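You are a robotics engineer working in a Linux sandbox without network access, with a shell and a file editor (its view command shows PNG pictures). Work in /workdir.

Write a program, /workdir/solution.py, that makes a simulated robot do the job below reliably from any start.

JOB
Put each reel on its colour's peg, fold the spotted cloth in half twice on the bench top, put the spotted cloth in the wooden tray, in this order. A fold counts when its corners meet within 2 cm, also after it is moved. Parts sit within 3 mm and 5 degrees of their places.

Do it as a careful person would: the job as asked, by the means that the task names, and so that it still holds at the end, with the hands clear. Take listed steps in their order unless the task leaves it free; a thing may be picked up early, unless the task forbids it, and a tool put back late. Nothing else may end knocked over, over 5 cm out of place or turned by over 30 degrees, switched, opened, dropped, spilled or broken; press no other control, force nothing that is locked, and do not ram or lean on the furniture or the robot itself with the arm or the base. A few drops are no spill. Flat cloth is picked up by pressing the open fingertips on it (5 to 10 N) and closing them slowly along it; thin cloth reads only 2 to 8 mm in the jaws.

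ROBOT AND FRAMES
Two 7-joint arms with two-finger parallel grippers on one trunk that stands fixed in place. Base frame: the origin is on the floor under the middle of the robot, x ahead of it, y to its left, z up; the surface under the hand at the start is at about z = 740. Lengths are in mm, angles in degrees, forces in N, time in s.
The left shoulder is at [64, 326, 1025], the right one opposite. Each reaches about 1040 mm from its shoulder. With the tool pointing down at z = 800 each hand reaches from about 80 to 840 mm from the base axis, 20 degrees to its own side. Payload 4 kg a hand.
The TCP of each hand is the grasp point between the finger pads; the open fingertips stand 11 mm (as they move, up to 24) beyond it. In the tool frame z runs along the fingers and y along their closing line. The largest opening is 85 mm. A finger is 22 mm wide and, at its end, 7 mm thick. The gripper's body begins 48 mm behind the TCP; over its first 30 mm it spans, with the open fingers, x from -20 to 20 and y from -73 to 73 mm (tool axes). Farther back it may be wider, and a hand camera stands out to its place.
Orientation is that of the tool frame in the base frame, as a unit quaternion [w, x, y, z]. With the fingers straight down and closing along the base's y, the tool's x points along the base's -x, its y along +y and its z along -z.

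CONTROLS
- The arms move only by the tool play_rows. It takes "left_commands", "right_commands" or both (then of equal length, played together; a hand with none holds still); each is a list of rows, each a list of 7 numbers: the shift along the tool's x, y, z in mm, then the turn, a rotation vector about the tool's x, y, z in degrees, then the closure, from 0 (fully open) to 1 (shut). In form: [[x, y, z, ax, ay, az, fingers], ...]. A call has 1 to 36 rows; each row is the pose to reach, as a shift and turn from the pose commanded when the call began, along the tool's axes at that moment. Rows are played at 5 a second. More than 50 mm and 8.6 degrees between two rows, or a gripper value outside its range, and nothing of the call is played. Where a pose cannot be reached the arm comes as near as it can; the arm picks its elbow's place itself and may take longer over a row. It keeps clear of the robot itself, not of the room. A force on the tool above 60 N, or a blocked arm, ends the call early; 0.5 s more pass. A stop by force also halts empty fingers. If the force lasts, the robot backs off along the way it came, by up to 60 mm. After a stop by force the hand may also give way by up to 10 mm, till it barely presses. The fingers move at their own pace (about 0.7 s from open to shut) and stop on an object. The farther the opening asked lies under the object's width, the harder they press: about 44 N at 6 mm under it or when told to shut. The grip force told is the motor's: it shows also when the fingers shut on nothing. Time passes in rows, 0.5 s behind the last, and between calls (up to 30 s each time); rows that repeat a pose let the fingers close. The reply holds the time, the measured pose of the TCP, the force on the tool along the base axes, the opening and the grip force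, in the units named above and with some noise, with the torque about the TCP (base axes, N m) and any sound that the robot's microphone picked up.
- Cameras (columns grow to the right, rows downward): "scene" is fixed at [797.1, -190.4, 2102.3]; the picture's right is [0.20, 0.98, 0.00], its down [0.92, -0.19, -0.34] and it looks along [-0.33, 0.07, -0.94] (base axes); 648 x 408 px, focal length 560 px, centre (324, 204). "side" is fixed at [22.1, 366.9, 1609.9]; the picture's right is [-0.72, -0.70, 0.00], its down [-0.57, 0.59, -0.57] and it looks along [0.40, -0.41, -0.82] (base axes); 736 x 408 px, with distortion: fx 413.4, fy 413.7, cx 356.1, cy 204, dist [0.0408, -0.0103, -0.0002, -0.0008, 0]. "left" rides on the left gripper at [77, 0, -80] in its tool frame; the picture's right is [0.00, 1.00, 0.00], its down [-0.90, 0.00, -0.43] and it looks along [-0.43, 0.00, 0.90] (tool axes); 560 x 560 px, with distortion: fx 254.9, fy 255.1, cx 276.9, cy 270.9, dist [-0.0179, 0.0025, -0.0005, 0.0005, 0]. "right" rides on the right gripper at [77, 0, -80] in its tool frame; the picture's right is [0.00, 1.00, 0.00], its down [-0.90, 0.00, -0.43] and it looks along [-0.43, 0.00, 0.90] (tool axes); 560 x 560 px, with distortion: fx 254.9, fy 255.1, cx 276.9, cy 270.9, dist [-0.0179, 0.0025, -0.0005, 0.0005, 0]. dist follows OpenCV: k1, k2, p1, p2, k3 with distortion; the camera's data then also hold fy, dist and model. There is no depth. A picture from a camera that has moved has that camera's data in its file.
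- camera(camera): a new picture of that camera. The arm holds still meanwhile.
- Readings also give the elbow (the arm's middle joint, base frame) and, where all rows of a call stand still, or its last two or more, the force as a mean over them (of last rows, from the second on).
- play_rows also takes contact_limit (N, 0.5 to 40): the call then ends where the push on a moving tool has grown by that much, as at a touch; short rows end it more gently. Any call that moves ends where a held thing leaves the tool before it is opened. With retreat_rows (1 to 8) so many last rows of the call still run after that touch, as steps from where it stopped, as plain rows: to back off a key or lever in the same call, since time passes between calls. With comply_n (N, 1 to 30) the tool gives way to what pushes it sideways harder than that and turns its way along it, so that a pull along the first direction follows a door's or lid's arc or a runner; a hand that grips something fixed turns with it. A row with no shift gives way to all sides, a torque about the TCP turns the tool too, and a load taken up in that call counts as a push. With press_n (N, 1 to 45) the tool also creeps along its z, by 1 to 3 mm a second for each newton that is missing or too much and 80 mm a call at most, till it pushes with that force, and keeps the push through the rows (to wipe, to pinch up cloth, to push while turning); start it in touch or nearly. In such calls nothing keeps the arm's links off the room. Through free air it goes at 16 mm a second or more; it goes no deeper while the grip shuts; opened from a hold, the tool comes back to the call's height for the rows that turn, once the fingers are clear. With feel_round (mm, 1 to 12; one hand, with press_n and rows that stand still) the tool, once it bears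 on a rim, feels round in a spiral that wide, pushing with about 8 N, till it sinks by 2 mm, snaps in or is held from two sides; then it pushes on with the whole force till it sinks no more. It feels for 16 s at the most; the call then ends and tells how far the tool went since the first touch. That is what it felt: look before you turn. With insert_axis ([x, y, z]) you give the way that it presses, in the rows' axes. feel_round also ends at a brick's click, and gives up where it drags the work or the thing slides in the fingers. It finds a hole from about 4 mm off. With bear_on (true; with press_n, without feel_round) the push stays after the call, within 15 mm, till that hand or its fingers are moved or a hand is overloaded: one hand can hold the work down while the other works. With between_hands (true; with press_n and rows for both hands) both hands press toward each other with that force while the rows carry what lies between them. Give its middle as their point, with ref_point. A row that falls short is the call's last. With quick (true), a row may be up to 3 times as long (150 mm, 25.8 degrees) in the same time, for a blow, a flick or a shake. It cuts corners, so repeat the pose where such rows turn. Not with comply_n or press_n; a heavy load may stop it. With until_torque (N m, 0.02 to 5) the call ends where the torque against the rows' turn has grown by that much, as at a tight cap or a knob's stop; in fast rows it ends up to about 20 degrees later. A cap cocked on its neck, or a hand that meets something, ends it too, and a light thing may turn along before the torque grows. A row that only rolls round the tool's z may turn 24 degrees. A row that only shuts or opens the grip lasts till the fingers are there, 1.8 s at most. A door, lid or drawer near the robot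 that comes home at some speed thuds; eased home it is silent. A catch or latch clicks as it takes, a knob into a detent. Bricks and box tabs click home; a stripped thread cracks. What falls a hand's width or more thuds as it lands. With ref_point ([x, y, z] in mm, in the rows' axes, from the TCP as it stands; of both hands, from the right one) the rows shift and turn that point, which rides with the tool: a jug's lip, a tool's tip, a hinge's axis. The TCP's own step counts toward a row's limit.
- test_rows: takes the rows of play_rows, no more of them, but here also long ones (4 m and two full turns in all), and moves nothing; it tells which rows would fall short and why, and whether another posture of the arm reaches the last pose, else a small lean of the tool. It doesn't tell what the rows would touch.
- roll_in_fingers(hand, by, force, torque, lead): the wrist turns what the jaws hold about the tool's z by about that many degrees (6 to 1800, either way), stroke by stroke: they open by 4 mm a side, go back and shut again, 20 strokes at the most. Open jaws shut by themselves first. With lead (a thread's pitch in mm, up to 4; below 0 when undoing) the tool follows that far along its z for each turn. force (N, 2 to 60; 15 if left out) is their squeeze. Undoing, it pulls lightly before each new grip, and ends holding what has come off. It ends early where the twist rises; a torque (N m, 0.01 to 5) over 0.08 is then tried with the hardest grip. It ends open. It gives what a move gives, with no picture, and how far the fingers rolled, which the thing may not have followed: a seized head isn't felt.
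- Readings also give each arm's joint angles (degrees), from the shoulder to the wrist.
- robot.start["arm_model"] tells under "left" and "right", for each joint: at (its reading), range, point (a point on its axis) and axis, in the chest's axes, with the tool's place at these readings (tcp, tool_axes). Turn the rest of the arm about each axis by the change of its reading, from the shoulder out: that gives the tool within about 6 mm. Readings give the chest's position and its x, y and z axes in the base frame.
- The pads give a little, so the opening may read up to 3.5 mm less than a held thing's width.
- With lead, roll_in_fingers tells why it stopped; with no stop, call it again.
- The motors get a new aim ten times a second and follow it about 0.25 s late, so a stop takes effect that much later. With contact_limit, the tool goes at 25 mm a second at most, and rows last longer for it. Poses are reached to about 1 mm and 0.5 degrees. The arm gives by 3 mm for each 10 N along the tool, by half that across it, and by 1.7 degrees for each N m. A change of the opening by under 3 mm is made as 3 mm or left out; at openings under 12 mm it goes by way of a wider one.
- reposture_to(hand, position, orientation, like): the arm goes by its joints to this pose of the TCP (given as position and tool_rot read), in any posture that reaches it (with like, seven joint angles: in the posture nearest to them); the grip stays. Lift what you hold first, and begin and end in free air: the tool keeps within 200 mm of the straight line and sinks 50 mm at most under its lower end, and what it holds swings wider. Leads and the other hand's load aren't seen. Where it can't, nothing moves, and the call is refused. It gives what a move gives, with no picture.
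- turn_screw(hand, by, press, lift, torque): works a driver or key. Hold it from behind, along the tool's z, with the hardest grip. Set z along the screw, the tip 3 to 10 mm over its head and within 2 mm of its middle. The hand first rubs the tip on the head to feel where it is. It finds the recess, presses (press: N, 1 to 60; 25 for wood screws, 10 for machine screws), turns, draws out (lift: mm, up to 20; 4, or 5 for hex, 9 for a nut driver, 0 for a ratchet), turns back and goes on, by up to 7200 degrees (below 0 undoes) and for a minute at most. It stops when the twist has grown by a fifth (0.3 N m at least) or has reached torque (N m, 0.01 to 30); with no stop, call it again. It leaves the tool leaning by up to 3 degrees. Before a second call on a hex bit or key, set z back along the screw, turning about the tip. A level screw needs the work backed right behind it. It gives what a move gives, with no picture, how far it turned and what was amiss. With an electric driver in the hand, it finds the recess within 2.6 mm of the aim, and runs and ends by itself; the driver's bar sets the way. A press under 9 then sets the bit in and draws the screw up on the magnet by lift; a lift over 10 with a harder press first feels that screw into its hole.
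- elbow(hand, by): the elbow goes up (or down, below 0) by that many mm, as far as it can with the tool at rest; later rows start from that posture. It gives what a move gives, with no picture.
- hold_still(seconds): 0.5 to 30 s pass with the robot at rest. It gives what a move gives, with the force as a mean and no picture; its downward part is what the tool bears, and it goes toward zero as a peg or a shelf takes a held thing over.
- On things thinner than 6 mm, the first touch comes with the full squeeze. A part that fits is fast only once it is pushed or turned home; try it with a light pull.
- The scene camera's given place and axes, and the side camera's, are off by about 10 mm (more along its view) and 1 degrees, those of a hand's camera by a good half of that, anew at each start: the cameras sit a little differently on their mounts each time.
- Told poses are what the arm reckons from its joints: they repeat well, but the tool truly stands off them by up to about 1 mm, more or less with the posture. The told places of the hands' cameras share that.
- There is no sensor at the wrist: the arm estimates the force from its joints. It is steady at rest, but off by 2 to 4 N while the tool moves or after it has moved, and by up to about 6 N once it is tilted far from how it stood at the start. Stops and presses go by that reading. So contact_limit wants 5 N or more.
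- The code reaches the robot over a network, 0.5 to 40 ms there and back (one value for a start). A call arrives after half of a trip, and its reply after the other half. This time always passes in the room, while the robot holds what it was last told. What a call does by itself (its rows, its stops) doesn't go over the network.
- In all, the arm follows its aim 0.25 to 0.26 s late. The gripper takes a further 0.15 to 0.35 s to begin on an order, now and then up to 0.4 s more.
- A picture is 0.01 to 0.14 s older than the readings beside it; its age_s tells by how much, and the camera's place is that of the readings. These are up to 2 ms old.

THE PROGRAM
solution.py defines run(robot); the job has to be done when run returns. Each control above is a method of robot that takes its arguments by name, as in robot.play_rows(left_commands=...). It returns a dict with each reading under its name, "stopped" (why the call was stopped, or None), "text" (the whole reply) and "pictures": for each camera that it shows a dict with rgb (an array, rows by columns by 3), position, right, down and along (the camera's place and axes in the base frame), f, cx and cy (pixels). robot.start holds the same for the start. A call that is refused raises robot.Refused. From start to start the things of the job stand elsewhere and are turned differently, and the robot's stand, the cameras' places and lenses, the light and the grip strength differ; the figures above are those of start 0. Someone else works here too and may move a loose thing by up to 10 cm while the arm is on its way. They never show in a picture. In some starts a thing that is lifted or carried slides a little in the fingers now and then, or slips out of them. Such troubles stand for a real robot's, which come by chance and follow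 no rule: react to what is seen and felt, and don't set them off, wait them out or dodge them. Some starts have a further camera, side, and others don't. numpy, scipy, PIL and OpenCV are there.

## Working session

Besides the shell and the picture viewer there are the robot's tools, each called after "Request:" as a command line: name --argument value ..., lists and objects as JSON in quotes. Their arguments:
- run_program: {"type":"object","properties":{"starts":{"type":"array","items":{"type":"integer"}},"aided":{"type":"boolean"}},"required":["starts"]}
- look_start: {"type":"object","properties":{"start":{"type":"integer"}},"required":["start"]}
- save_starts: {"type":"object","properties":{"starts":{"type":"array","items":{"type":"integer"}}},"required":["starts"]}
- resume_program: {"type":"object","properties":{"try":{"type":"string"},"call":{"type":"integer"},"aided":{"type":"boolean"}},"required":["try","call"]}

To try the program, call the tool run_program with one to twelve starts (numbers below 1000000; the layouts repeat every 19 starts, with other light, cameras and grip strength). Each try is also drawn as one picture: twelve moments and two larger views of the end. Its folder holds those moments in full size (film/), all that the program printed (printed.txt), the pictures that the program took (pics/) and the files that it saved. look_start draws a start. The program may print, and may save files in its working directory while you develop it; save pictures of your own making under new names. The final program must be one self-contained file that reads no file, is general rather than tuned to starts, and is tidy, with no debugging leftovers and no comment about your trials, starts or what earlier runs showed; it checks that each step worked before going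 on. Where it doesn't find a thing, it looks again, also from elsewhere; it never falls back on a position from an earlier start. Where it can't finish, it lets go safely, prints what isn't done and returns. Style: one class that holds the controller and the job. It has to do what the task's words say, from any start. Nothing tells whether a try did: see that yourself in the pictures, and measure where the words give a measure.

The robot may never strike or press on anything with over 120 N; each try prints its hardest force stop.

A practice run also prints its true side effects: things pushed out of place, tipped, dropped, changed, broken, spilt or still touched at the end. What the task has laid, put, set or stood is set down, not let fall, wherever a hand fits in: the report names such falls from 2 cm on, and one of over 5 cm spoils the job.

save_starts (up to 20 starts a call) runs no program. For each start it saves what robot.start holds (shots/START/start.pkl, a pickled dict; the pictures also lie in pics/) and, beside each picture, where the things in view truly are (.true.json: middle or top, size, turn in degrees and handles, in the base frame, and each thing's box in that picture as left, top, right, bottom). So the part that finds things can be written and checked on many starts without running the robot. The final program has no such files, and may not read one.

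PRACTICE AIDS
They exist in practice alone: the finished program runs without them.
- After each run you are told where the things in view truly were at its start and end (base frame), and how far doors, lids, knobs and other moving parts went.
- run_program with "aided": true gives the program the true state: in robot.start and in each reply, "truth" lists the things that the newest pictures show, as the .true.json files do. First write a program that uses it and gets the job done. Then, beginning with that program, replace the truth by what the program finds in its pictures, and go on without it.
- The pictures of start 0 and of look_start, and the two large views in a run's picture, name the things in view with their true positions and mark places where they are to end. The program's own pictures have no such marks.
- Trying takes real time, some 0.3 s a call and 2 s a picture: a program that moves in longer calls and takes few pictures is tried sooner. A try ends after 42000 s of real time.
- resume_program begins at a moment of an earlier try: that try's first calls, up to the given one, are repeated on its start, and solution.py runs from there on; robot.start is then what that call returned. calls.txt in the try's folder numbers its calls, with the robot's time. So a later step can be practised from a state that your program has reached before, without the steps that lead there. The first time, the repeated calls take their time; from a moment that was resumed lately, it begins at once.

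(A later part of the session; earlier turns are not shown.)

```bash
cd /workdir; cat src/a_head.py src/a_tools.py src/b_motion.py
```

```text
"""Put the reels on their pegs, fold the spotted cloth twice and lay it in the tray."""
from collections import namedtuple
from itertools import combinations, product

import cv2
import numpy as np
from scipy import ndimage
from scipy.optimize import least_squares
from scipy.sparse.csgraph import connected_components
from scipy.spatial import cKDTree
from scipy.spatial.transform import Rotation

X, Y, Z = np.eye(3)
HANDS = ("left", "right")
SIDE = {"left": 1, "right": -1}
FULL_OPENING = 85.0
FINGER_REACH = ([0, 20, 30, 40, 50, 60, 70, 85], [24, 23.6, 23, 22.1, 20.7, 18.9, 16.4, 11])
FINGER_WIDTH = 22.0
WRIST_BEHIND_TCP = 310.0
CAMERA_IN_TOOL = np.array([77.0, 0.0, -80.0])
EASY_POSTURE = [0, 10, 0, 105, 0, 65, 90]
BENCH_Z = 740.0
CLOTH_Z = BENCH_Z + 1.5
LAYER_Z = (CLOTH_Z, CLOTH_Z + 2.5, CLOTH_Z + 7.0)
COLOURS = ("red", "yellow", "blue", "green", "black")
DARK = len(COLOURS)
REEL_RADIUS, REEL_LENGTH = 14.5, 40.0
PEG_PITCH, PEG_LENGTH = 49.2, 30.0
# Shifts along the tool's x and y, as complex numbers, by which a reel feels for its peg.
PEG_SEARCH = [0] + [radius * np.exp(1j * np.radians(angle + turn)) for radius, turn in ((1.9, 0), (3.3, 30), (3.8, 0))
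                    for angle in (0, 180, 60, 240, 300, 120)]
DISC_Z = BENCH_Z + 23.3
BOARD_Z = BENCH_Z + 9.0
TRAY_SIZE, TRAY_Z = (255.0, 225.0), BENCH_Z + 25.0
CARRY_Z = BENCH_Z + 112.0
# Yaw, pitch, height and offset from the cloth's middle of the views that calibrate a hand's camera.
CLOTH_VIEWS = ((10, 10, 270, 150, 110), (30, -7, 400, 0, 0), (80, -28, 300, 20, -80), (100, -7, 200, -100, 120),
               (140, 10, 290, 0, 0), (190, -7, 200, 100, 120), (240, -7, 320, -90, -90))

# The fingertips' way, level and in height, that lays the hanging cloth down folded once.
FIRST_LAY = ((0, 15, 138, 178, 295), (181, 174, 154, 134, 10))
# How the middle line is pinched: the grips' distance from the hems and toward the top layer, and the opening.
RIDGE_INSET, RIDGE_ASIDE, RIDGE_OPENING = 17.0, 1.0, 38.0
# Where the once folded cloth, the strip, is pressed to slide it, from the held end of its crease.
STRIP_PRESS = np.array([215.0, -85.0, 3.0])
# The raised hem's height, the attitude of the hand that clamps it, and the way of its lower finger under the hem.
TENT_HEIGHT = 95.0
CLAMP_ATTITUDE, CLAMP_OPENING = (-104, -22, 50), 54.0
CLAMP_WAY = ((-51, -80, 42), (-54, -52, 12), (-9, -52, 12), (-12, -104, 12))
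# Where the corners of the raised hem usually lie, from the held end of the crease.
TENT_CORNER = np.array([-57.0, -127.0, 0.0])
# From the clamp's fingertips: the other hand along the hem, and the cloth's corner along the strip and the hem.
HEM_SPAN, HEM_BACK, CLAMPED_CORNER = 122.0, 15.0, np.array([-40.0, -41.0, 0.0])
# The left hand's pitch and roll and the clamp's pitch with the hem low, half way up and high.
HEM_ANGLES = ((-10, -25, -66), (-48, -58, -80), (5, 8, 10))
# The middle between the lower hem's two corners, from the upper one of them.
LOWER_MIDDLE = np.array([0.0, -5.0, 0.0])
# Letting the hem go: its slope in the jaws, their opening, and the clamp's way back and up.
RELEASE = (72, 22, 30, 20)
# Ways of the clamp's fingertips, ahead and in height, with the cloth's slope in the jaws:
# they lift the strip, lay its lower half down, and bring the hem back onto that.
HEM_LIFT = ((0, 110, 45), (30, 210, 60), (30, 290, 70))
SECOND_DRAG = ((15, 275, 70), (110, 245, 70), (175, 195, 70), (240, 130, 70))
SECOND_LAY = ((85, 108, 62), (35, 68, 55), (10, 35, 52), (0, 14, 52))
# Estimated gaps between the corners of a fold above this are beyond what the cameras could get wrong.
WORST_GAP = 35.0
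# The least opening of jaws that hold two layers, and the range for four.
TWO_LAYERS, FOUR_LAYERS = 1.5, (2.0, 5.6)
# Half the length and width of the twice folded cloth, the packet.
PACKET_HALF = (75.0, 90.0)
# How far the rounded creases stay behind the cloth's centre, and the last one's angle to the cloth's edge.
TIP_ROUNDING, CREASE_SKEW = (5.0, 1.5), 2.0
# The pinch at the packet's folded tip: the inner finger's distance from it, the opening, and how high it is raised.
TIP_DEPTH, TIP_OPENING, TIP_HEIGHT = 36.0, 42.0, 66.0
# The clamp on the packet's last crease: attitude with that crease ahead, opening, roll in the tray,
# and the way of its lower finger, outward and up from the crease.
NOSE_ATTITUDE, NOSE_OPENING, NOSE_ROLL = np.array([-76, -22, -50]), 66.0, -35.0
NOSE_WAY = ((90, 90), (35, 0), (-32, 0))
# The clamp's place from the tray's middle, inward and to the left of that.
NOSE_IN_TRAY = (20.0, -12.0)
# The clamp's height over the bench at so many millimetres before its place in the tray.
OVER_RIM = ((0, 50, 110, 200, 260), (17, 36, 48, 48, 22))

Part = namedtuple("Part", "place turn score fit")
Cloth = namedtuple("Cloth", "spots outline corners")
# The top layer's spots, where the creases meet, the last crease's outward normal, the top layer's corner.
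Packet = namedtuple("Packet", "spots tip ahead corner")


def attitude(yaw=0.0, pitch=0.0, roll=0.0):
    """Tool axes. All zero: fingers down, closing along y; pitch leans the fingers away from the camera."""
    turn = Rotation.from_euler("ZYX", [yaw, -pitch, roll], degrees=True)
    return turn.as_matrix() @ np.diag([-1.0, 1.0, -1.0])


def heading(degrees):
    return np.array([np.cos(np.radians(degrees)), np.sin(np.radians(degrees)), 0.0])


def bearing(vector):
    return np.degrees(np.arctan2(vector[1], vector[0]))


def unit(vector):
    return vector / np.linalg.norm(vector, axis=-1, keepdims=True)


def wrap(angle, period=360.0):
    return (angle + period / 2) % period - period / 2


def pose(point, yaw=0.0, pitch=0.0, roll=0.0, opening=FULL_OPENING):
    """A hand's pose: TCP, attitude and opening in one vector, so that poses can be interpolated."""
    return np.array([*point, yaw, pitch, roll, opening], float)


def tip_pose(point, yaw=0.0, pitch=0.0, roll=0.0, opening=FULL_OPENING):
    """The pose that puts the middle between the fingertips at a point."""
    along = attitude(yaw, pitch, roll)[:, 2]
    return pose(point - along * np.interp(opening, *FINGER_REACH), yaw, pitch, roll, opening)


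def corner_pose(point, yaw, pitch, opening=0.0):
    """The pose that puts the lowest edge of the leaning fingertips at a point."""
    edge = attitude(yaw, pitch)[:, 0] * FINGER_WIDTH / 2 * np.clip(pitch / 12, -1, 1)
    return tip_pose(point - edge, yaw, pitch, opening=opening)


def clamp_pose(point, angles=CLAMP_ATTITUDE, opening=CLAMP_OPENING):
    """The pose of a rolled hand that puts the tip of its lower finger at a point."""
    closing = attitude(*angles)[:, 1]
    return tip_pose(point + closing * np.sign(closing[2]) * opening / 2, *angles, opening)


def moved(start, shift=(0, 0, 0), opening=None):
    return np.array([*(start[:3] + shift), *start[3:6], start[6] if opening is None else opening])




def flat(vector):
    return np.array([vector[0], vector[1], 0.0])


def at_height(point, z):
    return np.array([point[0], point[1], z])


def across(vector):
    """The level direction a quarter turn to the left of a vector."""
    return heading(bearing(vector) + 90)


def meeting_point(origins, directions):
    """The point nearest to some lines, and its distance from each."""
    normals = np.eye(3) - directions[:, :, None] * directions[:, None, :]
    point = np.linalg.lstsq(normals.sum(0), np.einsum("nij,nj->i", normals, origins), rcond=None)[0]
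    return point, np.linalg.norm(np.einsum("nij,nj->ni", normals, point - origins), axis=1)


def fitted_line(points):
    middle = points.mean(0)
    return middle, np.linalg.svd(points - middle, full_matrices=False)[2][0]


def blurred(image, sigma):
    return cv2.GaussianBlur(image.astype(np.float32), (0, 0), sigma)


def blueness(rgb):
    """Blue over red: the light's strength drops out, and pale cloth stands out from pale wood."""
    light = np.log(blurred(rgb, 1.2).clip(0) + 3)
    return light[..., 2] - light[..., 0]


def local_level(values, mask, sigma):
    """The mean of the masked values around each pixel."""
    small = [cv2.resize(a.astype(np.float32), None, fx=0.125, fy=0.125, interpolation=cv2.INTER_AREA)
             for a in (values * mask, mask)]
    total, weight = (blurred(a, sigma / 8) + 1e-3 * a.mean() for a in small)
    return cv2.resize(total / np.maximum(weight, 1e-9), values.shape[::-1])


def match_spots(known, seen, least=8):
    """Lay known spots (x, y, signed radius) on seen ones.

    Gives the turn and the shift as complex numbers and the paired indices, or None.
    """
    if min(len(known), len(seen)) < least:
        return None
    a, b = (s[:, 0] + 1j * s[:, 1] for s in (known, seen))
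    alike = np.abs(known[:, 2, None] - seen[:, 2]) < 0.8 + 0.15 * np.abs(seen[:, 2])
    guesses = []
    for m, n in combinations(np.argsort(-np.abs(seen[:, 2]))[:9], 2):
        first, second = np.meshgrid(a[alike[:, m]], a[alike[:, n]])
        fits = np.abs(np.abs(second - first) / abs(b[n] - b[m]) - 1) < 0.15
        turns = (b[n] - b[m]) / (second - first)[fits]
        guesses.extend(zip(turns, b[m] - turns * first[fits]))
    if not guesses:
        return None
    turns, shifts = np.array(guesses).T
    places = (b - shifts[:, None]) / turns[:, None]
    gaps, nearest = cKDTree(known[:, :2]).query(np.stack([places.real, places.imag], axis=-1))
    turn, shift = guesses[np.argmax(np.sum(alike[nearest, np.arange(len(b))] * np.exp(-(gaps / 4) ** 2), axis=1))]
    for limit in (6, 5, 4, 4):
        gaps = np.where(alike, np.abs((turn * a + shift)[:, None] - b), np.inf)
        i = np.flatnonzero(gaps.min(1) < limit)
        j = gaps.argmin(1)[i]
        if len(i) < least:
            return None
        turn = np.vdot(a[i] - a[i].mean(), b[j] - b[j].mean()) / np.sum(np.abs(a[i] - a[i].mean()) ** 2)
        shift = b[j].mean() - turn * a[i].mean()
    turn /= abs(turn)
    return turn, b[j].mean() - turn * a[i].mean(), i, j


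def carried(points, turn, shift):
    """Points of the bench's plane, turned and shifted."""
    places = turn * (points[..., 0] + 1j * points[..., 1]) + shift
    return np.stack([places.real, places.imag, points[..., 2]], axis=-1)


def whole_corners(corners):
    """The flat cloth's corners, a parallelogram. One that is hidden or draped is put where the others say it is."""
    heights, corners = corners[:, 2], corners * (X + Y) + CLOTH_Z * Z
    signs = np.array([[1], [-1], [1], [-1]])
    if np.linalg.norm(np.sum(signs * corners, axis=0)) < 5:
        return corners - signs * np.mean(signs * corners, axis=0)
    choices = []
    for k in range(4):
        others = (k + np.arange(1, 4)) % 4
        a, b, c = corners[others]
        skew = abs(unit(a - b) @ unit(c - b))
        if skew < 0.08:
            flatness = np.linalg.norm(a - b) + np.linalg.norm(c - b) - heights[others].sum() - 100 * skew
            choices.append((flatness, np.roll([a + c - b, a, b, c], k, axis=0)))
    return max(choices, key=lambda choice: choice[0])[1] if choices else None


def above(values, limit, width=0.16):
    return np.clip(0.5 + (values - limit) / width, 0, 1)


def colour_maps(rgb, valid):
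    """How much each pixel looks like each of the COLOURS, and how dark it is, measured against the wood."""
    light = rgb.sum(2)
    wood = np.median(rgb[valid & (light > np.percentile(light[valid], 60))], axis=0)
    level = np.log((blurred(rgb, 0.7) + 4) / (wood + 4))
    warm, cool, bright = level[..., 0] - level[..., 1], level[..., 2] - level[..., 1], level.max(2)
    coloured = [above(warm, 0.52, 0.25) * above(cool, -0.55),
                above(0.65 * bright - cool, 0.38, 0.25) * above(warm, -0.06) * above(-warm, -0.5),
                above(cool, 0.44, 0.2) * above(warm, -0.55),
                above(-warm, 0.13) * above(-cool, 0.26)]
    black = np.maximum(above(-bright, 1.1, 0.4), above(-bright, 0.5) * above(cool - warm, 0.2, 0.12))
    black *= above(cool, -0.3) * (1 - np.max(coloured, axis=0))
    return np.dstack([*coloured, black, above(-bright, 0.7, 0.8)]).astype(np.float32)


def ring(radius, z, count, normal, area, channel, gain, cost):
    """Samples of a surface: point, normal (None: outward), area, map, and the score gain * map - cost."""
    around = np.array([heading(a) for a in (np.arange(count) + 0.37 * (z + radius)) * 360 / count])
    normals = around if normal is None else np.tile(normal, (count, 1))
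    return np.c_[around * radius + z * Z, normals, np.tile([area / count, channel, gain, cost], (count, 1))]


def reel_shape(colour):
    channel = COLOURS.index(colour)
    band = 2 * np.pi * REEL_RADIUS * 3.4
    parts = [ring(REEL_RADIUS - 0.8, z, 22, None, band, channel, 2, 1) for z in np.linspace(-15.3, 15.3, 10)]
    for end in (-1, 1):
        z = end * REEL_LENGTH / 2
        parts += [ring(1.5, z, 4, end * Z, 150, DARK, 1, 0), ring(2.6, z, 10, end * Z, 350, DARK, 1, 0),
                  ring(5.5, z, 14, end * Z, 500, DARK, -1, 0),
                  ring(13, z, 16, end * Z, 300, channel, -1, 0)]
    return np.concatenate(parts)


def peg_shape(colour):
    """A peg on its coloured disc, from the disc's middle."""
    channel = COLOURS.index(colour)
    parts = [ring(r, 0, 20, Z, area, channel, gain, 0)
             for r, area, gain in ((11, 150, 1), (16.5, 400, 1), (20, 400, -1), (24, 150, -1))]
    for radius, top, gain in ((2.0, PEG_LENGTH - 1, 1), (6.5, PEG_LENGTH + 3, -1)):
        parts += [ring(radius, z, 8, None, 150, channel, gain, 0) for z in np.linspace(top - 18, top, 6)]
    return np.concatenate(parts)


def stand_shape(colours=COLOURS):
    along = np.eye(10)[0] * PEG_PITCH
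    return np.concatenate([peg_shape(colour) + (COLOURS.index(colour) - 2) * along for colour in colours])


def standing_on(axis):
    """The least turn that brings z onto an axis."""
    return Rotation.align_vectors([axis], [Z])[0]


def hand_surface(opening):
    """Points on the outside of the gripper, in the tool's frame."""
    inner, tip = opening / 2, np.interp(opening, *FINGER_REACH)
    boxes = [((-11, 11), (inner + 1, inner + 8), (tip - 20, tip)),
             ((-11, 11), (inner + 2, inner + 15), (tip - 40, tip - 22)),
             ((-20, 20), (inner + 4, inner + 30), (-48, tip - 42)),
             ((-20, 20), (0, 73), (-78, -48)),
             ((-60, -35), (0, 38), (-125, -80)),
             ((65, 100), (0, 38), (-110, -75)),
             ((-45, 45), (0, 45), (-260, -125))]
    points = np.array([p for box in boxes for p in product(*(np.linspace(*span, 4) for span in box))])
    return np.r_[points, points * [1, -1, 1]]


def edge_point(outline, origin, direction):
    """Where a line from a point inside the cloth leaves its outline; NaN if that part was not seen."""
    along = (outline - origin) @ direction
    close = (np.abs((outline - origin) @ across(direction)) < 14) & (along > 0)
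    return origin + direction * (np.median(along[close]) if close.sum() > 5 else np.nan)


def tray_shape():
    """The tray's rim, dark inside and pale outside, from the middle of its top."""
    parts = []
    for inset, gain in ((30, 1), (12, 1), (3, 2), (-4, -2), (-14, -2)):
        x, y = np.array(TRAY_SIZE) / 2 - inset
        points = [(a * x, b * y, 0) for t in np.linspace(-0.9, 0.9, 8) for a, b in ((t, 1), (t, -1), (1, t), (-1, t))]
        parts.append(np.c_[points, np.tile([*Z, 100, DARK, gain, 0], (len(points), 1))])
    return np.concatenate(parts)
class Job:
    """Controller and job."""

    class Trouble(Exception):
        """A step could not be done."""

    def __init__(self, robot):
        self.robot = robot
        self.state = robot.start
        chest = np.array(robot.start["chest position"])
        axes = np.array(robot.start["chest axes"])
        self.shoulder = {h: chest + np.array(robot.start["arm_model"][h]["point"][1]) @ axes for h in HANDS}
        self.aim = {h: pose(self.state[h + "_position"]) for h in HANDS}
        self.mount = {h: np.zeros(6) for h in HANDS}
        self.cloth = self.cloth_middle = self.stand = self.tray = self.held = None
        self.reels, self.seated = {}, []

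    # ------------------------------------------------------------------ moving

    def measured(self, hand):
        w, x, y, z = self.state[hand + "_tool_rot"]
        return np.array(self.state[hand + "_position"]), Rotation.from_quat([x, y, z, w]).as_matrix()

    def here(self, hand):
        """The measured pose, with the yaw on the same turn as the last aim and the opening last asked."""
        point, axes = self.measured(hand)
        yaw, pitch, roll = Rotation.from_matrix(axes @ attitude()).as_euler("ZYX", degrees=True)
        last = self.aim[hand]
        return pose(point, last[3] + wrap(yaw - last[3]), -pitch, roll, last[6])

    def width(self, hand):
        return self.state[hand + "_width"]

    def shortfall(self, hand):
        """How far, in mm or degrees, the hand is from its last aim."""
        return np.abs(self.here(hand) - self.aim[hand]).max()

    def rows(self, hand, poses):
        point, axes = self.measured(hand)
        return [[*map(float, (p[:3] - point) @ axes),
                 *map(float, Rotation.from_matrix(axes.T @ attitude(*p[3:6])).as_rotvec(degrees=True)),
                 float(np.clip(1 - p[6] / FULL_OPENING, 0, 1))] for p in poses]

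    def sample(self, paths, step, turn, least):
        """Cut the hands' waypoints into rows that keep in step with each other."""
        knots = np.stack([[self.here(h), *np.atleast_2d(path)] for h, path in paths.items()], axis=1)
        rows = []
        for a, b in zip(knots, knots[1:]):
            count = max(np.linalg.norm((b - a)[:, :3], axis=1).max() / step,
                        np.linalg.norm((b - a)[:, 3:6], axis=1).max() / turn, least)
            rows.extend(np.linspace(a, b, int(np.ceil(count)) + 1)[1:])
        return np.array(rows)

    def play(self, paths, step=40.0, turn=7.0, least=1, settle=0, **options):
        """Follow waypoints. Gives the reason of an early end, or None."""
        rows = self.sample(paths, step, turn, least)
        rows = np.concatenate([rows, rows[-1:].repeat(settle, axis=0)])
        while len(rows):
            turned = np.abs(rows[:, :, 3] - [self.here(h)[3] for h in paths]).max(axis=1)
            count = min(36, np.argmax(turned > 160) or len(rows))
            batch, rows = rows[:count], rows[count:]
            commands = {h + "_commands": self.rows(h, batch[:, i]) for i, h in enumerate(paths)}
            self.state = self.robot.play_rows(**commands, **options)
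            for i, hand in enumerate(paths):
                self.aim[hand] = batch[-1, i]
            if self.state["stopped"]:
                return self.state["stopped"]
            if "out of reach" in self.state["text"] and max(map(self.shortfall, paths)) > 4:
                return "out of reach"
        return None

    def go(self, paths, **options):
        """Follow waypoints through free space; raise if the hands don't get there."""
        stop = self.play(paths, **options)
        for _ in range(2):
            if stop and "left the tool" in stop:
                stop = self.play({h: np.atleast_2d(p)[-1] for h, p in paths.items()}, **options)
        if stop:
            raise self.Trouble(f"a move ended early ({stop})")

    def rise(self, hand):
        start = self.here(hand)
        if start[2] < CARRY_Z - 5:
            self.go({hand: moved(start, Z * (CARRY_Z - start[2]))})

    def can_reach(self, paths, step=150.0, turn=45.0):
        rows = self.sample(paths, step, turn, 1)
        if len(rows) > 36:
            rows = rows[np.linspace(0, len(rows) - 1, 36).round().astype(int)]
        reply = self.robot.test_rows(**{h + "_commands": self.rows(h, rows[:, i]) for i, h in enumerate(paths)})
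        return "fall short" not in reply["text"]

    def stretch(self, hand, target):
        """The vector from the shoulder to the wrist at a pose."""
        return target[:3] - attitude(*target[3:6])[:, 2] * WRIST_BEHIND_TCP - self.shoulder[hand]

    def within_reach(self, hand, target):
        """The pose, shifted level so that the arm is neither stretched nor cramped."""
        arm = self.stretch(hand, target)
        level = np.linalg.norm(arm[:2])
        limit = np.sqrt(max(690.0 ** 2 - arm[2] ** 2, 0))
        return moved(target, np.append(arm[:2], 0) * (np.clip(level, 290, limit) / level - 1))

    def unwind(self, hand):
        """Bring an arm into a posture with room in all joints. With the elbow over the shoulder, it swings least."""
        home = pose(self.shoulder[hand] + [350, 0, -25], SIDE[hand] * 90)
        self.rise(hand)
        self.play({hand: home})
        self.robot.elbow(hand=hand, by=300)
        x, y, z, w = map(float, Rotation.from_matrix(attitude(*home[3:6])).as_quat())
        self.state = self.robot.reposture_to(hand=hand, position=[float(v) for v in home[:3]],
                                             orientation=[w, x, y, z], like=EASY_POSTURE)
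        self.aim[hand] = home

    def travel(self, hand, target):
        """Take an empty hand to a pose high over the bench, without winding its arm up."""
        self.rise(hand)
        if not self.can_reach({hand: target}):
            self.unwind(hand)
        self.go({hand: target}, settle=2)
        swing, tilt = self.state[hand + "_joint angles"][:2]
        if tilt < 0 and abs(swing) > 40:
            self.unwind(hand)
            self.go({hand: target}, settle=2)

    def viewpoint(self, hand, point, height, yaw=0.0, pitch=-7.0):
        """A reachable pose from which the camera, at about that height, has a point of the bench well in view."""
        camera = at_height(point, BENCH_Z + height) - heading(yaw) * height * np.tan(np.radians(pitch + 7))
        return self.within_reach(hand, pose(camera - attitude(yaw, pitch) @ CAMERA_IN_TOOL, yaw, pitch))
```

```bash
cd /workdir; cat src/c_sight.py src/d_parts.py src/e_survey.py
```

```text
    # ------------------------------------------------------------------ cameras

    def snap(self, hand):
        view = dict(self.robot.camera(camera=hand)["pictures"][hand], hand=hand)
        view["valid"] = self.clear_of_fingers(view, *self.measured(hand), self.width(hand))
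        return view

    def clear_of_fingers(self, view, tcp, axes, opening):
        hidden = np.zeros(view["rgb"].shape[:2], np.uint8)
        inner, tip = opening / 2 - 7, np.interp(opening, *FINGER_REACH) + 5
        edges = ((inner, tip), (inner + 22, tip), (95, -45), (inner - 2, -25))
        for side in (-1, 1):
            finger = np.array([[x, side * y, z] for x in (-17, 17) for y, z in edges])
            pixels = self.project(view, tcp + finger @ axes.T).round().astype(np.int32)
            cv2.fillConvexPoly(hidden, cv2.convexHull(pixels), 1)
        hidden[np.flatnonzero(hidden.any(1))[0] + 130:] = 1
        hidden[[0, 1]] = hidden[:, [0, 1, -2, -1]] = 1
        return hidden == 0

    def look_from(self, hand, target):
        self.go({hand: target}, settle=2)
        return self.snap(hand)

    def look_at(self, hand, point, height, yaw, pitch=-7.0):
        self.travel(hand, self.viewpoint(hand, point, height, yaw, pitch))
        return self.snap(hand)

    def look_down(self, hand, point, height, yaws, pitch=-7.0):
        """Views of a point of the bench from several sides, the nearer end of them first."""
        if abs(self.here(hand)[3] - yaws[0]) > abs(self.here(hand)[3] - yaws[-1]):
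            yaws = yaws[::-1]
        return [self.look_at(hand, point, height, yaw, pitch) for yaw in yaws]

    def lens(self, view):
        """The camera's place and axes, with the error of its mount taken out."""
        shift, turn = np.split(self.mount[view["hand"]], 2)
        axes = np.array([view["right"], view["down"], view["along"]])
        return view["position"] + shift @ axes, Rotation.from_rotvec(turn, degrees=True).as_matrix() @ axes

    def project(self, view, points):
        place, axes = self.lens(view)
        seen = (points - place) @ axes.T
        x, y = (np.clip(seen[..., i] / np.maximum(seen[..., 2], 1e-3), -2, 2) for i in range(2))
        k1, k2, p1, p2, _ = view["dist"]
        r2 = x * x + y * y
        bend = 1 + k1 * r2 + k2 * r2 * r2
        return np.stack([view["cx"] + view["f"] * (x * bend + 2 * p1 * x * y + p2 * (r2 + 2 * x * x)),
                         view["cy"] + view["fy"] * (y * bend + 2 * p2 * x * y + p1 * (r2 + 2 * y * y))], axis=-1)

    def rays(self, view, pixels):
        matrix = np.array([[view["f"], 0, view["cx"]], [0, view["fy"], view["cy"]], [0, 0, 1]])
        ideal = cv2.undistortPoints(np.array(pixels, float).reshape(-1, 1, 2), matrix, np.array(view["dist"]))[:, 0]
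        return unit(np.c_[ideal, np.ones(len(ideal))] @ self.lens(view)[1])

    def on_level(self, view, pixels, z):
        place, rays = self.lens(view)[0], self.rays(view, pixels)
        return place + rays * ((z - place[2]) / rays[:, 2:])

    def colours_at(self, view, points):
        """The colours seen at a grid of points, and which of them are in view and clear of the fingers."""
        u, v = np.moveaxis(self.project(view, points).astype(np.float32), -1, 0)
        rgb = cv2.remap(view["rgb"].astype(np.float32), u, v, cv2.INTER_LINEAR, borderMode=cv2.BORDER_REPLICATE)
        return rgb, cv2.remap(view["valid"].astype(np.uint8), u, v, cv2.INTER_NEAREST) > 0

    def plan(self, view, middle, half, z):
        """The view as seen from straight above, a pixel a millimetre: its points, colours and valid pixels."""
        x, y = np.mgrid[-half:half, -half:half]
        points = np.stack([x + middle[0], y + middle[1], np.full(x.shape, z)], axis=-1)
        return points, *self.colours_at(view, points)

    def calibrate(self, views):
        """Find how the hand cameras sit on their mounts, from the cloth's spots seen from several sides."""
        known = max((v["spots"] for v in views), key=len)
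        tracks = []
        for view in views:
            match = match_spots(known, view["spots"], least=25)
            if match:
                places = np.c_[view["spots"][match[3], :2], np.full(len(match[3]), CLOTH_Z)]
                tracks.append((view, match[2], self.project(view, places)))
        if min(sum(view["hand"] == hand for view, _, _ in tracks) for hand in HANDS) < 3:
            return False
        spot = np.concatenate([track[1] for track in tracks])

        def scatter(mounts):
            self.mount = dict(zip(HANDS, np.split(mounts, 2)))
            places = np.concatenate([self.on_level(view, pixels, CLOTH_Z)[:, :2] for view, _, pixels in tracks])
            means = np.stack([np.bincount(spot, c)[spot] for c in places.T], axis=1) / np.bincount(spot)[spot, None]
            return np.r_[(places - means).ravel(), mounts * np.tile([0.05] * 3 + [0.5] * 3, 2)]

        mounts = least_squares(scatter, np.zeros(12)).x
        mounts = least_squares(scatter, mounts, loss="cauchy", f_scale=0.3).x
        return np.median(np.abs(scatter(mounts))) < 0.6

    # ------------------------------------------------------------------ seeing the cloth

    def find_spots(self, view, middle, half, z=CLOTH_Z):
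        """The cloth's spots as x, y and radius; the radius of a brown one is negative."""
        points, rgb, valid = self.plan(view, middle, half, z)
        if valid.sum() < 1000:
            return np.zeros((0, 3))
        tint = blueness(rgb)
        light = rgb.sum(2)
        ground = valid & (light > np.percentile(light[valid], 50))
        tint -= np.percentile(tint[ground], 75)
        spots = []
        for sign, limit in ((-1, 0.3), (1, 0.35)):
            labels, _ = ndimage.label((sign * tint > limit) | ~valid)
            for index, box in enumerate(ndimage.find_objects(labels), 1):
                blob = labels[box] == index
                if 30 < blob.sum() < 1100 and valid[box][blob].all():
                    places = points[box][blob][:, :2]
                    short, long = np.sqrt(np.linalg.eigvalsh(np.cov(places.T)))
                    if long < 2.2 * short and 4 * np.pi * short * long < 1.15 * blob.sum():
                        spots.append([*places.mean(0), sign * np.sqrt(blob.sum() / np.pi)])
        if len(spots) < 4:
            return np.zeros((0, 3))
        spots = np.array(spots)
        tree = cKDTree(spots[:, :2])
        _, groups = connected_components(tree.sparse_distance_matrix(tree, 48.0))
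        return spots[groups == np.bincount(groups).argmax()]

    def outline(self, view, spots, z=CLOTH_Z, margin=45):
        """The points of the cloth's outline around some of its spots, as far as it is in view."""
        points, rgb, valid = self.plan(view, spots[:, :2].mean(0), 320, z)
        tint = blueness(rgb)
        hull = cv2.convexHull((spots[:, 1::-1] - points[0, 0, 1::-1]).round().astype(np.int32))
        core = cv2.fillConvexPoly(np.zeros(tint.shape, np.uint8), hull, 1) > 0
        away = ndimage.distance_transform_edt(~core)
        near = away < margin
        tint -= np.percentile(tint[core & valid], 65)
        plain = ndimage.binary_erosion(valid & (tint > -0.24) & (tint < 0.16), iterations=4)
        cloth = local_level(tint, plain & (away < 6), 25)
        wood = local_level(tint, plain & (away > margin - 5) & (away < margin + 25), 35)
        mask = (tint > (cloth + np.minimum(wood, cloth - 0.05)) / 2) & (tint < 0.3) & near | core
        mask = ndimage.binary_opening(ndimage.binary_fill_holes(mask | ~valid & near), iterations=2)
        contours, _ = cv2.findContours(mask.astype(np.uint8), cv2.RETR_EXTERNAL, cv2.CHAIN_APPROX_NONE)
        columns, rows = max(contours, key=cv2.contourArea)[:, 0].T
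        clear = ndimage.binary_erosion(valid & near, iterations=4)[rows, columns]
        return points[rows[clear], columns[clear]]

    def corner_of(self, outline, near, directions):
        """Where the two edges meet that leave a corner in about these directions; None if they aren't seen."""
        inward = unit(directions.sum(0))
        outline = outline[np.linalg.norm(outline - near, axis=1) < 70]
        if len(outline) < 40:
            return None
        tip = outline[np.argmin(outline @ inward)]
        distance = np.linalg.norm(outline - tip, axis=1)
        side = np.argmax((outline - tip) @ directions.T, axis=1)
        edges = [outline[(distance > 4) & (distance < 28) & (side == k)] for k in range(2)]
        if min(map(len, edges)) < 15:
            return None
        origins, lines = map(np.array, zip(*map(fitted_line, edges)))
        if np.abs(np.sum(lines * directions, axis=1)).min() < 0.85:
            return None
        return meeting_point(origins, lines)[0] - 0.7 * inward

    def corner_from(self, views, outlines, near, directions):
        """A corner of the cloth in space, where the views' lines of sight to it meet; NaN if they don't."""
        seen = [self.corner_of(outline, near, directions) for outline in outlines]
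        found = np.array([(self.lens(view)[0], point) for view, point in zip(views, seen) if point is not None])
        while len(found) >= 3:
            corner, misses = meeting_point(found[:, 0], unit(found[:, 1] - found[:, 0]))
            if misses.max() < 2.5:
                return corner
            found = np.delete(found, misses.argmax(), axis=0)
        return np.full(3, np.nan)

    def learn_cloth(self, views):
        """The flat cloth's spots, outline and corners (near left, near right, far right, far left); or None."""
        for view in views:
            view["spots"] = self.find_spots(view, self.cloth_middle, 300)
        views = [view for view in views if len(view["spots"]) > 25]
        spots = max((view["spots"] for view in views), key=len)
        outlines = [self.outline(view, view["spots"]) for view in views]
        ahead = heading(wrap(cv2.minAreaRect(spots[:, :2].astype(np.float32))[2], 90))
        corners = []
        for a, b in ((-1, 1), (-1, -1), (1, -1), (1, 1)):
            sides = np.array([a * ahead, b * across(ahead)])
            near = at_height(spots[np.argmax(spots[:, :2] @ sides.sum(0)[:2])], CLOTH_Z) + 12 * sides.sum(0)
            corners.append(self.corner_from(views, outlines, near, -sides))
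        corners = whole_corners(np.array(corners))
        return None if corners is None else Cloth(spots, np.concatenate(outlines), corners)

    # ------------------------------------------------------------------ seeing the reels and the stand

    def maps(self, view):
        if "maps" not in view:
            view["maps"] = colour_maps(view["rgb"].astype(np.float32), view["valid"])
        return view["maps"]

    def agreement(self, shape, views, places, turns):
        """For each pose of a shape: the score of its surface in the views, and the best score it could have."""
        points = places[:, None] + shape[:, :3] @ turns.transpose(0, 2, 1)
        normals = shape[:, 3:6] @ turns.transpose(0, 2, 1)
        area, channel, gain, cost = shape[:, 6:].T
        score, most = np.zeros((2, len(places)))
        for view in views:
            u, v = np.moveaxis(self.project(view, points).astype(np.float32), -1, 0)
            seen = cv2.remap(view["valid"].astype(np.uint8), u, v, cv2.INTER_NEAREST)
            weight = area * seen * np.sum(normals * unit(self.lens(view)[0] - places)[:, None], axis=2).clip(0)
            values = cv2.remap(self.maps(view), u, v, cv2.INTER_LINEAR)[:, np.arange(len(shape)), channel.astype(int)]
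            score += np.sum(weight * (gain * values - cost), axis=1)
            most += weight @ (gain - cost).clip(0)
        return score, most

    def fit(self, shape, views, place, turn, spread, rounds=12):
        """Shift and turn a shape till it agrees best with the views; spread is in mm and degrees, base axes."""
        rng = np.random.default_rng(0)
        mean, covariance = np.zeros(6), np.diag(np.square(spread))
        for _ in range(rounds):
            tries = np.r_[[mean], rng.multivariate_normal(mean, covariance, 119)]
            turns = Rotation.from_rotvec(tries[:, 3:], degrees=True) * turn
            score, most = self.agreement(shape, views, place + tries[:, :3], turns.as_matrix())
            best = tries[np.argsort(-score)[:16]]
            covariance = 0.25 * covariance + 0.75 * (best - mean).T @ (best - mean) / len(best)
            mean = best.mean(0)
        place, turn = place + mean[:3], Rotation.from_rotvec(mean[3:], degrees=True) * turn
        score, most = self.agreement(shape, views, place[None], turn.as_matrix()[None])
        return Part(place, turn, score[0], score[0] / max(most[0], 300))

    def likely_places(self, views, channel, middle, half, z):
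        """Where on a level the views agree on a patch of a colour of about a reel's size."""
        x, y = np.mgrid[-half:half:2, -half:half:2]
        points = np.stack([x + middle[0], y + middle[1], np.full(x.shape, z)], axis=-1)
        votes = np.zeros(x.shape)
        for view in views:
            u, v = np.moveaxis(self.project(view, points).astype(np.float32), -1, 0)
            colour = cv2.remap(self.maps(view)[..., channel] * view["valid"], u, v, cv2.INTER_LINEAR)
            votes += (blurred(colour, 4) - 2.6 * blurred(colour, 14)).clip(0)
        places = []
        while len(places) < 3 and votes.max() > 0.08:
            places.append(points[np.unravel_index(votes.argmax(), votes.shape)])
            votes[np.linalg.norm(points - places[-1], axis=2) < 30] = 0
        return places

    def best_fit(self, shape, views, guesses, spread, keep=2):
        """Fit a shape from the most promising of some poses."""
        places, turns = zip(*guesses)
        score, _ = self.agreement(shape, views, np.array(places), np.array([t.as_matrix() for t in turns]))
        fits = [self.fit(shape, views, places[k], turns[k], spread, 16) for k in np.argsort(-score)[:keep]]
        return max(fits, key=lambda part: part.score)

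    def find_stand(self, views, middle):
        """The stand, upright or tipped, with its x from the first colour's peg to the last one's; or None."""
        spots = [self.likely_places(views, k, middle, 400, DISC_Z) for k in range(4)]
        guesses = []
        for k, n in combinations(range(4), 2):
            for a, b in product(spots[k], spots[n]):
                if abs(np.linalg.norm(b - a) - (n - k) * PEG_PITCH) < 14:
                    for roll in (0, -90, 90):
                        turn = Rotation.from_euler("ZX", [bearing(b - a), roll], degrees=True)
                        place = (a + b) / 2 + (2 - (k + n) / 2) * PEG_PITCH * unit(b - a)
                        guesses.append((place + bool(roll) * (8 * Z - 10 * turn.apply(Z)), turn))
        if not guesses:
            return None
        stand = self.best_fit(stand_shape(), views, guesses, [4, 4, 4, 6, 2, 2], keep=3)
        return stand if stand.fit > 0.2 else None

    def without_stand(self, view):
        """The view with the discs and pegs blanked, since they have the reels' colours."""
        self.maps(view)
        hidden = np.zeros(view["valid"].shape, np.uint8)
        for k, (radius, top) in product(range(5), ((21, 0), (6, PEG_LENGTH + 2))):
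            points = [[(k - 2) * PEG_PITCH, 0, z] + radius * heading(a) for z in (0, top) for a in range(0, 360, 20)]
            pixels = self.project(view, self.stand.place + self.stand.turn.apply(points))
            cv2.fillConvexPoly(hidden, cv2.convexHull(pixels.round().astype(np.int32)), 1)
        return dict(view, valid=view["valid"] & (hidden == 0))

    def settled(self, colour, views, reel):
        """Refit a reel that nearly stands or lies on the bench or the board as doing so exactly."""
        axis = reel.turn.apply(Z) * np.sign(reel.turn.apply(Z)[2])
        if axis[2] > np.cos(np.radians(20)):
            axis, height, spin = Z, REEL_LENGTH / 2, 0
        elif axis[2] < np.sin(np.radians(11)):
            axis, height, spin = flat(axis), REEL_RADIUS, 3
        else:
            return reel._replace(turn=standing_on(axis))
        z = min((BENCH_Z + height, BOARD_Z + height), key=lambda z: abs(z - reel.place[2] - 1))
        place = at_height(reel.place, z) if abs(z - reel.place[2]) < 6 else reel.place
        return self.fit(reel_shape(colour), views, place, standing_on(axis), [2, 2, 0, 0, 0, spin], 10)

    def plausible(self, views, reel):
        """Whether a fitted reel matches the views, at a height where it can rest, with pale wood around it."""
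        halo = ring(34, 0, 24, Z, 1000, DARK, -1, -1)
        foot = at_height(reel.place, BENCH_Z)[None], np.eye(3)[None]
        pale, _ = self.agreement(halo, views, *foot)
        seen, _ = self.agreement(halo * ([1] * 8 + [0, 1]), views, *foot)
        return reel.fit > 0.28 and BENCH_Z + 8 < reel.place[2] < BENCH_Z + 70 and pale[0] > 0.6 * max(seen[0], 900)

    def find_reel(self, colour, views, middle, half):
        """A loose reel, standing or lying, with its z along the bore; or None."""
        shape, reels = reel_shape(colour), []
        turns = [Rotation.identity(), *(standing_on(heading(a)) for a in range(0, 180, 20))]
        shifts = [np.array(s) for s in product((-10, -5, 0, 5, 10), (-10, -5, 0, 5, 10), (-6, 0, 7))]
        for place in self.likely_places(views, COLOURS.index(colour), middle, half, BENCH_Z + 21):
            for some in (turns[:1], turns[1:]):
                guesses = [(place + shift, turn) for shift in shifts for turn in some]
                reels.append(self.best_fit(shape, views, guesses, [3, 3, 3, 7, 7, 7], keep=1))
        reels = [reel for reel in reels if self.plausible(views, reel)]
        return self.settled(colour, views, max(reels, key=lambda reel: reel.fit * reel.score)) if reels else None

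    def find_tray(self, views, middle):
        """The tray's rim, with its x along its longer sides; or None."""
        turns = [Rotation.from_euler("z", yaw, degrees=True) for yaw in (-20, 0, 20)]
        guesses = [(at_height(middle + [x, y, 0], TRAY_Z), turn)
                   for x, y in product(range(-210, 211, 15), repeat=2) for turn in turns]
        tray = self.best_fit(tray_shape(), views, guesses, [8, 8, 0, 0, 0, 6])
        return tray if tray.fit > 0.45 else None

    # ------------------------------------------------------------------ getting to know the bench

    def park(self, hand):
        """Take a hand up and out to its own side."""
        side = SIDE[hand]
        start = self.here(hand)
        up = pose(at_height(start, max(start[2], BENCH_Z + 200)), *start[3:6])
        aside = pose([400, self.cloth_middle[1] + side * 420, BENCH_Z + 250], side * 90)
        self.play({hand: self.within_reach(hand, up)})
        self.travel(hand, self.within_reach(hand, aside))

    def find_cloth(self):
        for hand in HANDS:
            self.unwind(hand)
        for hand, point in (("right", (480, -230)), ("right", (480, -480)), ("left", (480, 100)), ("left", (480, 400))):
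            spots = self.find_spots(self.look_at(hand, point, 430, 60 * SIDE[hand]), point, 420)
            if len(spots) > 25:
                return at_height((spots.min(0) + spots.max(0)) / 2, CLOTH_Z)
        raise self.Trouble("the spotted cloth is nowhere to be seen")

    def study_cloth(self):
        """Look at the flat cloth from all sides with both hands: this calibrates the cameras and measures it."""
        for attempt in range(3):
            self.cloth_middle = self.find_cloth()
            views = []
            for hand in ("right", "left"):
                for yaw, pitch, height, x, y in CLOTH_VIEWS:
                    point = self.cloth_middle + [x, y * SIDE[hand], 0]
                    views.append(self.look_at(hand, point, height + 15 * attempt, yaw * SIDE[hand], pitch))
                    views[-1]["spots"] = self.find_spots(views[-1], self.cloth_middle, 330)
                if hand == "right":
                    self.park(hand)
            self.cloth = self.calibrate(views) and self.learn_cloth(views)
            if self.cloth:
                self.cloth_middle = self.cloth.corners.mean(0)
                return
        raise self.Trouble("the cloth could not be measured")
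```

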